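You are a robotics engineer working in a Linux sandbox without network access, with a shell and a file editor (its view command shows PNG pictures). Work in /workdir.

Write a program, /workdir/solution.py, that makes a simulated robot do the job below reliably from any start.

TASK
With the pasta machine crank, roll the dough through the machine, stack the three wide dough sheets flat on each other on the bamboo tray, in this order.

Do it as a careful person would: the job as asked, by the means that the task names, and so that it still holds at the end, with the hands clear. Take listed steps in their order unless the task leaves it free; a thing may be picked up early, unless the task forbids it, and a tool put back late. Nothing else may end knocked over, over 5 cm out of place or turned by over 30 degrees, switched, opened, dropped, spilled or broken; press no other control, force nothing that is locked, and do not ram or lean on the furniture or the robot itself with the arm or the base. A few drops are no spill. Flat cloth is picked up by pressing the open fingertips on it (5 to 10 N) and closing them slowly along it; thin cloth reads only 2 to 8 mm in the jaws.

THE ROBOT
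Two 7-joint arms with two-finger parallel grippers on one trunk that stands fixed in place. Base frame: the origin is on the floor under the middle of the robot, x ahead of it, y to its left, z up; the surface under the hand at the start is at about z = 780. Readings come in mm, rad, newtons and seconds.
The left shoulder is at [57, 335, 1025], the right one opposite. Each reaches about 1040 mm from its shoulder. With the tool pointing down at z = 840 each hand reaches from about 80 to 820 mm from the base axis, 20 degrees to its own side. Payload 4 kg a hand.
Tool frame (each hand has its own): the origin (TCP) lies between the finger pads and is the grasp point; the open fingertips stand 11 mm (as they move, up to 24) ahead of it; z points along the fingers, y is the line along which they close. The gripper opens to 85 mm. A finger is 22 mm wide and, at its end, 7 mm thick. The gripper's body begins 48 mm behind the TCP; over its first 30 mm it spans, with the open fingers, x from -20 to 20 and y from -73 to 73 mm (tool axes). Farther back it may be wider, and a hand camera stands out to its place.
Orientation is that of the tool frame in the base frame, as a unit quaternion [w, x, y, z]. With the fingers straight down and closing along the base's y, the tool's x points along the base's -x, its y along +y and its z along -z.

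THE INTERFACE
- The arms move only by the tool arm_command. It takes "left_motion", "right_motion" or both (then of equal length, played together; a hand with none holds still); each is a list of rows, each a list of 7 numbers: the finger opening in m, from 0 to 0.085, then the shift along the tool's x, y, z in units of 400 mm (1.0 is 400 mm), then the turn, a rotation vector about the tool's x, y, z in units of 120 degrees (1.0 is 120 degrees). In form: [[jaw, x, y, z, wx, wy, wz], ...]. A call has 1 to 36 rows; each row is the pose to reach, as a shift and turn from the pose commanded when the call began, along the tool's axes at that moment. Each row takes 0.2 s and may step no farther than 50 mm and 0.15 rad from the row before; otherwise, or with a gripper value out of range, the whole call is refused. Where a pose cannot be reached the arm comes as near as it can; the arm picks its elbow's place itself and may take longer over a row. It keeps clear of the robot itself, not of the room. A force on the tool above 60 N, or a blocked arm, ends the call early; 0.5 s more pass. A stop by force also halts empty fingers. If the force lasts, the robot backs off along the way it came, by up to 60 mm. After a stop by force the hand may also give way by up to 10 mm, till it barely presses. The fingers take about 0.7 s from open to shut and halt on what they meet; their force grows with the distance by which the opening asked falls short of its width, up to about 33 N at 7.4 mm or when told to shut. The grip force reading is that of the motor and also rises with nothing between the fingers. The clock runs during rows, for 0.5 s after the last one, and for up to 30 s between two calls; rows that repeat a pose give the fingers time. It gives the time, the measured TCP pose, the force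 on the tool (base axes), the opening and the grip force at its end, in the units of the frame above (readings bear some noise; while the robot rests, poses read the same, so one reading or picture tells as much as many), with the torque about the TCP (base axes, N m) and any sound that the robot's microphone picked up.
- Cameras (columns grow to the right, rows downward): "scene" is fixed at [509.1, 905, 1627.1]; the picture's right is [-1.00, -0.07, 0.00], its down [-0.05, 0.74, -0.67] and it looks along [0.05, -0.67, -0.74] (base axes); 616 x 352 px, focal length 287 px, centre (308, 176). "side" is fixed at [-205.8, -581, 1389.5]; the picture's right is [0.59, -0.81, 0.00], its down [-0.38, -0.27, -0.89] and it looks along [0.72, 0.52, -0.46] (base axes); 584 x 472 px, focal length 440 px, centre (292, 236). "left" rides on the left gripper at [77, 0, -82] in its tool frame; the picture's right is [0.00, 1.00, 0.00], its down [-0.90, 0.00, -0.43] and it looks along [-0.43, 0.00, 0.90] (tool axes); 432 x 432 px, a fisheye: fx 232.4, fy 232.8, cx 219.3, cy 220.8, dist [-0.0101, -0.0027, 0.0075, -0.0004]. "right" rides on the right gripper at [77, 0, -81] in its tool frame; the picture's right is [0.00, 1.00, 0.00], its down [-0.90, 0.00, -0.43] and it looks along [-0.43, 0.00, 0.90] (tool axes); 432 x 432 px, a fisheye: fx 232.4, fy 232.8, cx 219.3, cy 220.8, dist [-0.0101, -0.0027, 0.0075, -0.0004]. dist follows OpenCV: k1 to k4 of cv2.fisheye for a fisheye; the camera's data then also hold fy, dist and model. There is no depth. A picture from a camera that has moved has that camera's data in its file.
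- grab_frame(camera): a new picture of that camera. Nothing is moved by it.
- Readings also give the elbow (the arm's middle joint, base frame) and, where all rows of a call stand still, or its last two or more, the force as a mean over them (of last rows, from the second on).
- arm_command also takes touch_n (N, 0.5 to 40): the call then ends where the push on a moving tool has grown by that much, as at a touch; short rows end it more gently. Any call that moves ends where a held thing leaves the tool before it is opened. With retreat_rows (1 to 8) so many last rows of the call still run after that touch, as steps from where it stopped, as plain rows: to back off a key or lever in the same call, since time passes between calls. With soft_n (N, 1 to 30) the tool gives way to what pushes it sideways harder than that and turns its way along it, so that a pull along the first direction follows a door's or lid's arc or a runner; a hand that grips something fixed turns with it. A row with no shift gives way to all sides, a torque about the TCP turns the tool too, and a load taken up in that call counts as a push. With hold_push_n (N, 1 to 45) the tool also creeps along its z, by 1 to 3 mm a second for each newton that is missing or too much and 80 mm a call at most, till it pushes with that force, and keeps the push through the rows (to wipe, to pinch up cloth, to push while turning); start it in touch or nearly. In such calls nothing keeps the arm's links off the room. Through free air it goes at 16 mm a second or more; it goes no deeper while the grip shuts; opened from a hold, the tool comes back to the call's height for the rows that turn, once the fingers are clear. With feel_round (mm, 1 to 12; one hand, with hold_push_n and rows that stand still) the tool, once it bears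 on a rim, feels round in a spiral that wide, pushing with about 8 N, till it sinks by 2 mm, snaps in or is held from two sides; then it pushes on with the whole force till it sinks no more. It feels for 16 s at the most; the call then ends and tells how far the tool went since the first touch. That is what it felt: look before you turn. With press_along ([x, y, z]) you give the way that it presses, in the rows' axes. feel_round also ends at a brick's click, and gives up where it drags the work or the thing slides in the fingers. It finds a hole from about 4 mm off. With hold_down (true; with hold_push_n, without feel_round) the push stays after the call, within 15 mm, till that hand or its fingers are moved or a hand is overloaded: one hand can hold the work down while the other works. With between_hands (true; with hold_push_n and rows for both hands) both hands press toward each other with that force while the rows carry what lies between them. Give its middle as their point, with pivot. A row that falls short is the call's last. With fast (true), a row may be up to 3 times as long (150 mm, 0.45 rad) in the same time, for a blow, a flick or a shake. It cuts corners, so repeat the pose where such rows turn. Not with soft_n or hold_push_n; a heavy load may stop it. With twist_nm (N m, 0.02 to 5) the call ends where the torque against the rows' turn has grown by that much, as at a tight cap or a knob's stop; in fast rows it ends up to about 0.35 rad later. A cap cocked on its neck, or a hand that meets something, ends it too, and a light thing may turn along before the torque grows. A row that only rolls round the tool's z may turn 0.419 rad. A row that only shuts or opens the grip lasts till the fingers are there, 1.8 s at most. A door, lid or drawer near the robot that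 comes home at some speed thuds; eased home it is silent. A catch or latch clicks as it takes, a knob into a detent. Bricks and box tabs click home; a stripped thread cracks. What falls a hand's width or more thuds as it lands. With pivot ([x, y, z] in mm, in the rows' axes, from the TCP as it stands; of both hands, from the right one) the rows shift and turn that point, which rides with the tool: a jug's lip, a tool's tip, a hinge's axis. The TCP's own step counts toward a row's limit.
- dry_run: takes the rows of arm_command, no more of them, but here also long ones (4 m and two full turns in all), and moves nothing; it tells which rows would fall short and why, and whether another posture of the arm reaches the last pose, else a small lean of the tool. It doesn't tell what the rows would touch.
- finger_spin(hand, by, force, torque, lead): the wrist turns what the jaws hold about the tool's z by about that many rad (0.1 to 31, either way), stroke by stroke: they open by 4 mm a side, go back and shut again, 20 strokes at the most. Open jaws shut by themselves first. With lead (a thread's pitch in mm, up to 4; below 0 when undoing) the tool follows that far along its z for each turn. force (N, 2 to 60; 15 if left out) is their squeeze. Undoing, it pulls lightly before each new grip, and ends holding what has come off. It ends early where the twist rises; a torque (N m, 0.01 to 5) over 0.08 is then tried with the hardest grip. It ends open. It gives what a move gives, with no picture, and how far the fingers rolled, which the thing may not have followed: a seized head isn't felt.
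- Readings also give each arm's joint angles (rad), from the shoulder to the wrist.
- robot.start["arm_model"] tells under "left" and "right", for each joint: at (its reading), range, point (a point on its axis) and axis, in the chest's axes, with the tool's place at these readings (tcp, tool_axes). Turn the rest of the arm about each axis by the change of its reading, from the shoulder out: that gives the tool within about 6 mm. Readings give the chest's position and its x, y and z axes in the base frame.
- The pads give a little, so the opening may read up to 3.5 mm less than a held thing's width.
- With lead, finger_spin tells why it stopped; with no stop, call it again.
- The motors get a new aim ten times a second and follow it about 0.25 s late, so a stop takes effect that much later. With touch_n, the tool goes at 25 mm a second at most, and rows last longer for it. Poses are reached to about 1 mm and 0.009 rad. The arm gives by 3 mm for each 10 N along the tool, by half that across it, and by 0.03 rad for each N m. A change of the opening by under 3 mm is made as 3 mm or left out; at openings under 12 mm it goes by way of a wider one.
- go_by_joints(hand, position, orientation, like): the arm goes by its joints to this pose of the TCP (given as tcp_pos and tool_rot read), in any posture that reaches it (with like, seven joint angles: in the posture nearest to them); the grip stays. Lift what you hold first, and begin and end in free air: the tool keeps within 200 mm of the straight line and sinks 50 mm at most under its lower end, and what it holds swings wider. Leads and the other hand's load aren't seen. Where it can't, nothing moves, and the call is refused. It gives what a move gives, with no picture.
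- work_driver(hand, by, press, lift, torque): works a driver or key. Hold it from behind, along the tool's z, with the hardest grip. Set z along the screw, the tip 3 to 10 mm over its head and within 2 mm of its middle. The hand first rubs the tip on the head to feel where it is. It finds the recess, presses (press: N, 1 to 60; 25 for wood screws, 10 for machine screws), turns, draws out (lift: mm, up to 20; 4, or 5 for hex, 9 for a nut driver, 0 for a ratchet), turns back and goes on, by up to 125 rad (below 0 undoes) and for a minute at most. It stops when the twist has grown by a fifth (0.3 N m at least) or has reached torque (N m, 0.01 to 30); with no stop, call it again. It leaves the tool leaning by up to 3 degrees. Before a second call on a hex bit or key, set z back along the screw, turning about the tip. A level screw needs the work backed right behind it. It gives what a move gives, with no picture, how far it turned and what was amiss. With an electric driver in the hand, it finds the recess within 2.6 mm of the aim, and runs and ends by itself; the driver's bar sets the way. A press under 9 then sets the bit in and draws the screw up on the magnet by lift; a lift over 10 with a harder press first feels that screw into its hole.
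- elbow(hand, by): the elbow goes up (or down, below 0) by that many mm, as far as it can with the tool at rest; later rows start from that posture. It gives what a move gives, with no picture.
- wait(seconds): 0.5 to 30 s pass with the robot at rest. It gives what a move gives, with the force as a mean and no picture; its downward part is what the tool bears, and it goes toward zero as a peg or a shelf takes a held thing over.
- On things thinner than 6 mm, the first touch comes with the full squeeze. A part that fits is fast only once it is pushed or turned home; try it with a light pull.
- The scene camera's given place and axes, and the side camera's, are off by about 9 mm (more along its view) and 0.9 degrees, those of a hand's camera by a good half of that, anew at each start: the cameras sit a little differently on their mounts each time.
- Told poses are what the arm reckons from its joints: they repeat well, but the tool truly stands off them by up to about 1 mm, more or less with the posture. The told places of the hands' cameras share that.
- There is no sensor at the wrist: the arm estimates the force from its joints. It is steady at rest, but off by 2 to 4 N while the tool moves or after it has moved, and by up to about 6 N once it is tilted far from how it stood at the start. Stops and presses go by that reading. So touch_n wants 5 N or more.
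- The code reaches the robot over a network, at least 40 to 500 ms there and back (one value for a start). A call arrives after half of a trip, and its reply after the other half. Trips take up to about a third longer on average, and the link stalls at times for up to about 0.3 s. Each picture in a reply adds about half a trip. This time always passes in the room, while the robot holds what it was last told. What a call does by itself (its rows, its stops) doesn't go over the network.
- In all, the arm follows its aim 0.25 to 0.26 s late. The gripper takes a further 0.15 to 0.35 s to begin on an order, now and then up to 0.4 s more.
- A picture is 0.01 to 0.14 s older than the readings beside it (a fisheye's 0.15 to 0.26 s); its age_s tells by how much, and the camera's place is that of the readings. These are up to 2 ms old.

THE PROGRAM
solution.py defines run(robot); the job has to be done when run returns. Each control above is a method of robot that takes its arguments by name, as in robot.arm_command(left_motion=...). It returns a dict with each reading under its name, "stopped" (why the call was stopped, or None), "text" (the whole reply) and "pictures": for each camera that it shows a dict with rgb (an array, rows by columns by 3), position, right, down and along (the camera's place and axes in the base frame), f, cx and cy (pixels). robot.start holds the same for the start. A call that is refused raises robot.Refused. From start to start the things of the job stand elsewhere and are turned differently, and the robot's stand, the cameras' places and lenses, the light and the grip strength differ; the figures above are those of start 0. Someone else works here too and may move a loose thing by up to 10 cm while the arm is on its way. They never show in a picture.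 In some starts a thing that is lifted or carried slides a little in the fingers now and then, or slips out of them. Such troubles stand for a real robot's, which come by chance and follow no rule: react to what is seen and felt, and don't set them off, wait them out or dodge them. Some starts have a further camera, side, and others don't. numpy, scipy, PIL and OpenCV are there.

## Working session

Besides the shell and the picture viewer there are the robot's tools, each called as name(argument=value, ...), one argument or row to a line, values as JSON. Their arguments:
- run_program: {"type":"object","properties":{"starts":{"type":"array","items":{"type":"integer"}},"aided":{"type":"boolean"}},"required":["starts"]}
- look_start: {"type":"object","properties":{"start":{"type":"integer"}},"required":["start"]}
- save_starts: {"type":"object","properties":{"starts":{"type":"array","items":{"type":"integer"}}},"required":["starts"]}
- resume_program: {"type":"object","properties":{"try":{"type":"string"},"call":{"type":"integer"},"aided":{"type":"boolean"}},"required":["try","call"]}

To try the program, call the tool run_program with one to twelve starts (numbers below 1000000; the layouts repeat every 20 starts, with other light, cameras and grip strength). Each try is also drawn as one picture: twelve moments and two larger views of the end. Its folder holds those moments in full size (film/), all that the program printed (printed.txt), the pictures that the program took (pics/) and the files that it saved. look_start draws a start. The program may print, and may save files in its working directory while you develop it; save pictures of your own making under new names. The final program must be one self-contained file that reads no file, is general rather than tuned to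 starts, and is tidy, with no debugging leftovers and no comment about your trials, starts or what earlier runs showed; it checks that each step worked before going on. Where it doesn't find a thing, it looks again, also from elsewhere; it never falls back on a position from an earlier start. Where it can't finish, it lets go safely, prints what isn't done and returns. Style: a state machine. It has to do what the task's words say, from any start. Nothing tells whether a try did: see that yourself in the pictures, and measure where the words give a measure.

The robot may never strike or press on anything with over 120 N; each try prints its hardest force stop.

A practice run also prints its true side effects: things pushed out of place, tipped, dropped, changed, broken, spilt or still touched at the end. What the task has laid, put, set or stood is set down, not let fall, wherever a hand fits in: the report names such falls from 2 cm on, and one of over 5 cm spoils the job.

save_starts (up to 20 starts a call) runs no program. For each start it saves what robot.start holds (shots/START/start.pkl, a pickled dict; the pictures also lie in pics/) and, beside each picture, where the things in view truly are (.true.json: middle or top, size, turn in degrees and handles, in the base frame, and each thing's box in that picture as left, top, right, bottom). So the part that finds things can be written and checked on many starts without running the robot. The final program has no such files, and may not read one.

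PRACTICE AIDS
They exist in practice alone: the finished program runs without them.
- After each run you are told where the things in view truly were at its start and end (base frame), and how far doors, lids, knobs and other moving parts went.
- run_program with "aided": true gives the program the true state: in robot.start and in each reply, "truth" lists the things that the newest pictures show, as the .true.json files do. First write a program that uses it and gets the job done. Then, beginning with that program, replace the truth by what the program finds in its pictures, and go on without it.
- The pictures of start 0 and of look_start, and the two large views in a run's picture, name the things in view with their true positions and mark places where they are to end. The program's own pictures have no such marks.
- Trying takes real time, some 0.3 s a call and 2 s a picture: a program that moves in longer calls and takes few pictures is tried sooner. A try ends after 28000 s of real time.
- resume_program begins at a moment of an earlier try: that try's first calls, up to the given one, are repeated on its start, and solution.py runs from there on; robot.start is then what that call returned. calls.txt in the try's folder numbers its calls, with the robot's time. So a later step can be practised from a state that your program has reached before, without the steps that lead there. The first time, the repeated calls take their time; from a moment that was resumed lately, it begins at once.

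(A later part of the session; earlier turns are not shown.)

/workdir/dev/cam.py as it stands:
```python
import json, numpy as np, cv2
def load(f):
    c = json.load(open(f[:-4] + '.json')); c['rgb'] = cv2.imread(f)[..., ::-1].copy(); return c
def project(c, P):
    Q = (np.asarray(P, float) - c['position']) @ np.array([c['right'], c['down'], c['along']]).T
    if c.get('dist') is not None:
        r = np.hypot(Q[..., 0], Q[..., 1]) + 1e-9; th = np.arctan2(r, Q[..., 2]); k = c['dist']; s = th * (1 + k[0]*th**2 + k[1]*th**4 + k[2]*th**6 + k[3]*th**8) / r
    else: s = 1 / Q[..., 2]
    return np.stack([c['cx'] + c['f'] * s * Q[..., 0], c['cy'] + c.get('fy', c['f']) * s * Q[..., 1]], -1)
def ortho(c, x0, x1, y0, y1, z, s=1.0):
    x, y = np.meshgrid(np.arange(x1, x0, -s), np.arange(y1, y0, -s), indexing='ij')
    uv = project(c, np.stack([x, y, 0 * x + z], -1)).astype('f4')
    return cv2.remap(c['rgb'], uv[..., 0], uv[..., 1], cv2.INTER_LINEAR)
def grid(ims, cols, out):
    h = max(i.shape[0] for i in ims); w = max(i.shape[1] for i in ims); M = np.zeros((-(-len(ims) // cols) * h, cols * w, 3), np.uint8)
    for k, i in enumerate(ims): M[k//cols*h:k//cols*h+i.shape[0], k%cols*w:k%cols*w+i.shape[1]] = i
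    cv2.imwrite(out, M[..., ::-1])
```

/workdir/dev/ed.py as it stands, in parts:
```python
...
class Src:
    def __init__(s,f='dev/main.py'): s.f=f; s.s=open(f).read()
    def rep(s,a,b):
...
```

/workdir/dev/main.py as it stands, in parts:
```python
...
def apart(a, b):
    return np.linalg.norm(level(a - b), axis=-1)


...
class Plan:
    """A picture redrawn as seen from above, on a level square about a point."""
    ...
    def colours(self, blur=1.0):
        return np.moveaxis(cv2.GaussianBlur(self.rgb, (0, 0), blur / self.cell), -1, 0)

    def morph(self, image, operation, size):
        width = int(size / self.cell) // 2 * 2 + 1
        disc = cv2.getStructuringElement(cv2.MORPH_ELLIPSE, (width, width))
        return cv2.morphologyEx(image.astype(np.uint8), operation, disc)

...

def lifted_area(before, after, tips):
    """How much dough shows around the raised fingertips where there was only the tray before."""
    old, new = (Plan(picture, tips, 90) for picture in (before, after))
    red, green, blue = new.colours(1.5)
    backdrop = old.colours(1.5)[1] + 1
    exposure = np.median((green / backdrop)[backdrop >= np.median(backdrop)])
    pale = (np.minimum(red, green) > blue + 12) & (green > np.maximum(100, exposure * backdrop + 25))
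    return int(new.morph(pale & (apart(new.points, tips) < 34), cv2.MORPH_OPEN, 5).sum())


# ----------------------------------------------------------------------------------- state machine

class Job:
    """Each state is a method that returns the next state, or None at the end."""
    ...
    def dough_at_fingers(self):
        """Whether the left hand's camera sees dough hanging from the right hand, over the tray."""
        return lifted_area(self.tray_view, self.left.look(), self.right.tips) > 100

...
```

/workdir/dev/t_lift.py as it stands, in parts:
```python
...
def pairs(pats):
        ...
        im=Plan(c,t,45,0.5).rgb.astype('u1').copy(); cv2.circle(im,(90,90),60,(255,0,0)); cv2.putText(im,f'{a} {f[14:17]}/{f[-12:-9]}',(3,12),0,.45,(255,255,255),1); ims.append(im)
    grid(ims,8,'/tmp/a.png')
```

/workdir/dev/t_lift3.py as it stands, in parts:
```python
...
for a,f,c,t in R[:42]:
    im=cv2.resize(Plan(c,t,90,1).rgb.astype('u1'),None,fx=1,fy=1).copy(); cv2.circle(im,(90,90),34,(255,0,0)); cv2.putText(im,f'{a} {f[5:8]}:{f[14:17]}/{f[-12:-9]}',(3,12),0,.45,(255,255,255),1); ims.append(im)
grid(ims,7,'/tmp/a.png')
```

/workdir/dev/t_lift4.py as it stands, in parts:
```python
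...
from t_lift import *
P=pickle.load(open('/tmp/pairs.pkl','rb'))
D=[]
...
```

```bash
cd /workdir && python3 - <<'E'
s=open('dev/main_v5.py').read()
old=s[s.index("def lifted_area"):s.index("# ----------------------------------------------------------------------------------- state machine")]
new='''def lifted_area(before, after, tips):
    """How much dough shows around the raised fingertips where there was only the tray before.
    Dough is brighter than the tray as a whole; a lit finger outshines only the tray's shaded parts."""
    old, new = (Plan(picture, tips, 90) for picture in (before, after))
    red, green, blue = new.colours(1.5)
    backdrop = old.colours(1.5)[1] + 1
    typical = np.median(backdrop)
    exposure = np.median((green / backdrop)[backdrop >= typical])
    pale = (np.minimum(red, green) > blue + 12) & (green > exposure * np.maximum(1.2 * typical, backdrop + 25))
    return int(new.morph(pale & (apart(new.points, tips) < 42), cv2.MORPH_OPEN, 5).sum())


'''
s=s.replace(old,new)
assert s.count("self.right.tips) > 100")==1
s=s.replace("self.right.tips) > 100","self.right.tips) > 125")
open('dev/main.py','w').write(s)
E
cat > /tmp/t.py <<'E'
import sys,pickle; sys.path.insert(0,'dev')
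from t_lift import *
P=pickle.load(open('/tmp/pairs.pkl','rb'))
R=sorted(((lifted_area(b,c,t),f,c,t) for f,b,c,t,w in P),key=lambda r:-r[0])
print([(r[0],r[1][5:8]+':'+r[1][14:17],r[1][-12:-9]) for r in R[28:] if r[0]>0])
ims=[]
for a,f,c,t in R[30:44]:
    im=Plan(c,t,90,1).rgb.astype('u1').copy(); cv2.circle(im,(90,90),42,(255,0,0)); cv2.putText(im,f'{a} {f[5:8]}:{f[14:17]}/{f[-12:-9]}',(3,12),0,.45,(255,255,255),1); ims.append(im)
grid(ims,7,'/tmp/a.png')
E
python3 /tmp/t.py; cat dev/lint.py | head -30; diff dev/main.py dev/main_v5.py
```

```text
[(497, '045:162', '118'), (468, '037:101', '202'), (424, '045:169', '202'), (366, '060:176', '191'), (350, '041:138', '185'), (323, '060:181', '149'), (258, '048:135', '187'), (169, '045:175', '179'), (156, '045:175', '199'), (146, '045:175', '189'), (144, '045:175', '169'), (82, '060:178', '196'), (73, '045:163', '190'), (32, '064:206', '151'), (17, '060:193', '192')]
import ast,sys,re,collections
src=open(sys.argv[1]).read(); t=ast.parse(src)
loads=collections.Counter(); attrs=collections.Counter()
for n in ast.walk(t):
    if isinstance(n,ast.Name) and isinstance(n.ctx,ast.Load): loads[n.id]+=1
    if isinstance(n,ast.Attribute) and isinstance(n.ctx,ast.Load): attrs[n.attr]+=1
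for n in t.body:
    if isinstance(n,(ast.Import,ast.ImportFrom)):
        for a in n.names:
            k=(a.asname or a.name)
            if not loads[k]: print('unused import',k)
    if isinstance(n,ast.Assign):
        for k in ast.walk(n):
            if isinstance(k,ast.Name) and isinstance(k.ctx,ast.Store) and not loads[k.id]: print('unused const',k.id)
    if isinstance(n,(ast.FunctionDef,ast.ClassDef)) and not loads[n.name]: print('unused def',n.name)
    if isinstance(n,ast.ClassDef):
        for m in n.body:
            if isinstance(m,ast.FunctionDef) and not attrs[m.name] and m.name!='__init__': print('unused method',m.name)
for n in ast.walk(t):
    if isinstance(n,ast.Attribute) and isinstance(n.ctx,ast.Store) and not attrs[n.attr]: print('unused attr',n.attr)
    if isinstance(n,ast.FunctionDef):
        L={k.id for k in ast.walk(n) if isinstance(k,ast.Name) and isinstance(k.ctx,ast.Load)}
        S={k.id for k in ast.walk(n) if isinstance(k,ast.Name) and isinstance(k.ctx,ast.Store)}|{a.arg for a in n.args.args}
        for k in S-L-{'_','self'}: print('unused local',n.name,k)
for i,l in enumerate(src.split('\n'),1):
    if len(l)>120: print('long',i,len(l))
469,470c469
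<     """How much dough shows around the raised fingertips where there was only the tray before.
<     Dough is brighter than the tray as a whole; a lit finger outshines only the tray's shaded parts."""
---
>     """How much dough shows around the raised fingertips where there was only the tray before."""
474,477c473,475
<     typical = np.median(backdrop)
<     exposure = np.median((green / backdrop)[backdrop >= typical])
<     pale = (np.minimum(red, green) > blue + 12) & (green > exposure * np.maximum(1.2 * typical, backdrop + 25))
<     return int(new.morph(pale & (apart(new.points, tips) < 42), cv2.MORPH_OPEN, 5).sum())
---
>     exposure = np.median((green / backdrop)[backdrop >= np.median(backdrop)])
>     pale = (np.minimum(red, green) > blue + 12) & (green > np.maximum(100, exposure * backdrop + 25))
>     return int(new.morph(pale & (apart(new.points, tips) < 34), cv2.MORPH_OPEN, 5).sum())
803c801
<         return lifted_area(self.tray_view, self.left.look(), self.right.tips) > 125
---
>         return lifted_area(self.tray_view, self.left.look(), self.right.tips) > 100
```

View /tmp/a.png

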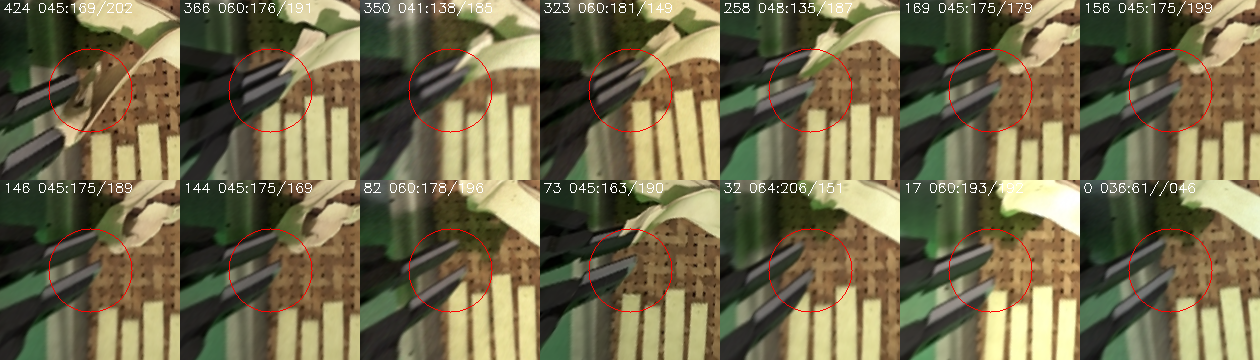

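```bash
cd /workdir && cat > /tmp/t2.py <<'E'
import sys,pickle; sys.path.insert(0,'dev')
from t_lift import *
P=pickle.load(open('/tmp/pairs.pkl','rb'))
nm=lambda f:f[5:8]+':'+f[14:17]+'/'+f[-12:-9]
D=[]
for f,b,c,t,w in P:
    old,new=(Plan(p,t,90) for p in (b,c))
    red,green,blue=new.colours(1.5); backdrop=old.colours(1.5)[1]+1; typ=np.median(backdrop)
    ex=np.median((green/backdrop)[backdrop>=typ])
    D.append((nm(f),new,red,green,blue,backdrop,typ,ex,apart(new.points,t),lifted_area(b,c,t)>125 or nm(f)=='045:163/190'))
for size in (1,5,7):
  for R in (42,46,50,54):
    A=[]
    for n,new,red,green,blue,backdrop,typ,ex,dist,pos in D:
        pale=(np.minimum(red,green)>blue+12)&(green>ex*np.maximum(1.2*typ,ndimage.maximum_filter(backdrop,size)+(25 if size==1 else 20)))
        A.append((int(new.morph(pale&(dist<R),cv2.MORPH_OPEN,5).sum()),pos,n))
    print(size,R,'pos',sorted((a,n) for a,l,n in A if l)[:7:2],'neg',sorted(((a,n) for a,l,n in A if not l),reverse=True)[:3])
E
python3 /tmp/t2.py
```

```text
1 42 pos [(73, '045:163/190'), (146, '045:175/189'), (169, '045:175/179'), (323, '060:181/149')] neg [(82, '060:178/196'), (32, '064:206/151'), (17, '060:193/192')]
1 46 pos [(164, '045:163/190'), (183, '045:175/169'), (209, '045:175/179'), (403, '060:181/149')] neg [(146, '060:178/196'), (37, '041:137/141'), (32, '064:206/151')]
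1 50 pos [(225, '045:175/189'), (242, '045:175/199'), (279, '045:163/190'), (490, '060:181/149')] neg [(187, '060:178/196'), (50, '060:193/192'), (49, '060:195/153')]
1 54 pos [(278, '045:175/189'), (298, '045:175/199'), (375, '045:163/190'), (654, '060:181/149')] neg [(275, '060:178/196'), (159, '060:193/192'), (155, '060:195/153')]
5 42 pos [(73, '045:163/190'), (149, '045:175/169'), (163, '045:175/179'), (320, '060:181/149')] neg [(67, '060:193/192'), (0, '064:215/193'), (0, '064:215/177')]
5 46 pos [(157, '045:163/190'), (187, '045:175/169'), (204, '045:175/179'), (402, '060:181/149')] neg [(95, '060:193/192'), (0, '064:215/193'), (0, '064:215/177')]
5 50 pos [(214, '045:175/189'), (239, '045:175/199'), (274, '045:163/190'), (489, '060:181/149')] neg [(123, '060:193/192'), (49, '060:195/153'), (35, '041:136/154')]
5 54 pos [(269, '045:175/189'), (292, '045:175/199'), (369, '045:163/190'), (653, '060:181/149')] neg [(234, '060:193/192'), (155, '060:195/153'), (117, '041:136/154')]
7 42 pos [(67, '045:163/190'), (143, '045:175/169'), (162, '045:175/179'), (318, '060:181/149')] neg [(67, '060:193/192'), (0, '064:215/193'), (0, '064:215/177')]
7 46 pos [(152, '045:163/190'), (176, '045:175/169'), (199, '045:175/179'), (399, '060:181/149')] neg [(93, '060:193/192'), (0, '064:215/193'), (0, '064:215/177')]
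7 50 pos [(201, '045:175/189'), (232, '045:175/199'), (267, '045:163/190'), (486, '060:181/149')] neg [(121, '060:193/192'), (49, '060:195/153'), (35, '041:136/154')]
7 54 pos [(258, '045:175/189'), (284, '045:175/199'), (354, '045:163/190'), (590, '042:135/196')] neg [(230, '060:193/192'), (155, '060:195/153'), (117, '041:136/154')]
```

```bash
cd /workdir && python3 - <<'E'
s=open('dev/main.py').read()
old=s[s.index("    pale = (np.minimum(red, green) > blue + 12) & (green > exposure"):s.index("# ----------------------------------------------------------------------------------- state machine")]
new='''    least = exposure * np.maximum(1.2 * typical, ndimage.maximum_filter(backdrop, 5) + 25)
    pale = (np.minimum(red, green) > blue + 12) & (green > least)
    return int(new.morph(pale & (apart(new.points, tips) < 48), cv2.MORPH_OPEN, 5).sum())


'''
s=s.replace(old,new).replace("self.right.tips) > 125","self.right.tips) > 140")
open('dev/main.py','w').write(s)
E
python3 /tmp/t.py; python3 dev/lint.py dev/main.py; cp dev/main.py dev/main_v6.py; cp dev/main.py solution.py; ls runs | sed 's/.*start//' | sort -n | uniq | tr '\n' ' '
```

```text
[(603, '037:101', '202'), (561, '045:169', '202'), (559, '042:135', '196'), (537, '041:138', '185'), (513, '060:176', '191'), (439, '060:181', '149'), (373, '048:135', '187'), (219, '045:163', '190'), (214, '045:175', '179'), (205, '045:175', '199'), (193, '045:175', '169'), (180, '045:175', '189'), (17, '060:193', '192')]
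unused def run
1 2 3 4 5 6 9 11 12 13 14 16 18 20 23 27 29 35 38 40 41 42 43 44 46 49 52 58 60 61 62 63 64 65 66 67 68 69 70 71 75 78 80 83 89 95 100 101 102 103 104 105 106 107 108 109 110 111 112 113 114 115 116 117 118 119 120 121 122 123 124 125 129 130 131 132 133 134 135 136 137 138 139 145 149 160 161 162 163 164 165 166 167 168 169 172 175 176 177 178 179 181 183 185 189 190 192 193 195 200 202 203 204 205 206 207 208 209 211 214 215 
```

```bash
cd /workdir && sed -i 's/self.right.tips) > 140/self.right.tips) > 100/' dev/main.py && cp dev/main.py dev/main_v6.py && cp dev/main.py solution.py && diff solution.py dev/main_v5.py; python3 -c "import ast;ast.parse(open('/workdir/solution.py').read())"
```

```text
469,470c469
<     """How much dough shows around the raised fingertips where there was only the tray before.
<     Dough is brighter than the tray as a whole; a lit finger outshines only the tray's shaded parts."""
---
>     """How much dough shows around the raised fingertips where there was only the tray before."""
474,478c473,475
<     typical = np.median(backdrop)
<     exposure = np.median((green / backdrop)[backdrop >= typical])
<     least = exposure * np.maximum(1.2 * typical, ndimage.maximum_filter(backdrop, 5) + 25)
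<     pale = (np.minimum(red, green) > blue + 12) & (green > least)
<     return int(new.morph(pale & (apart(new.points, tips) < 48), cv2.MORPH_OPEN, 5).sum())
---
>     exposure = np.median((green / backdrop)[backdrop >= np.median(backdrop)])
>     pale = (np.minimum(red, green) > blue + 12) & (green > np.maximum(100, exposure * backdrop + 25))
>     return int(new.morph(pale & (apart(new.points, tips) < 34), cv2.MORPH_OPEN, 5).sum())
```

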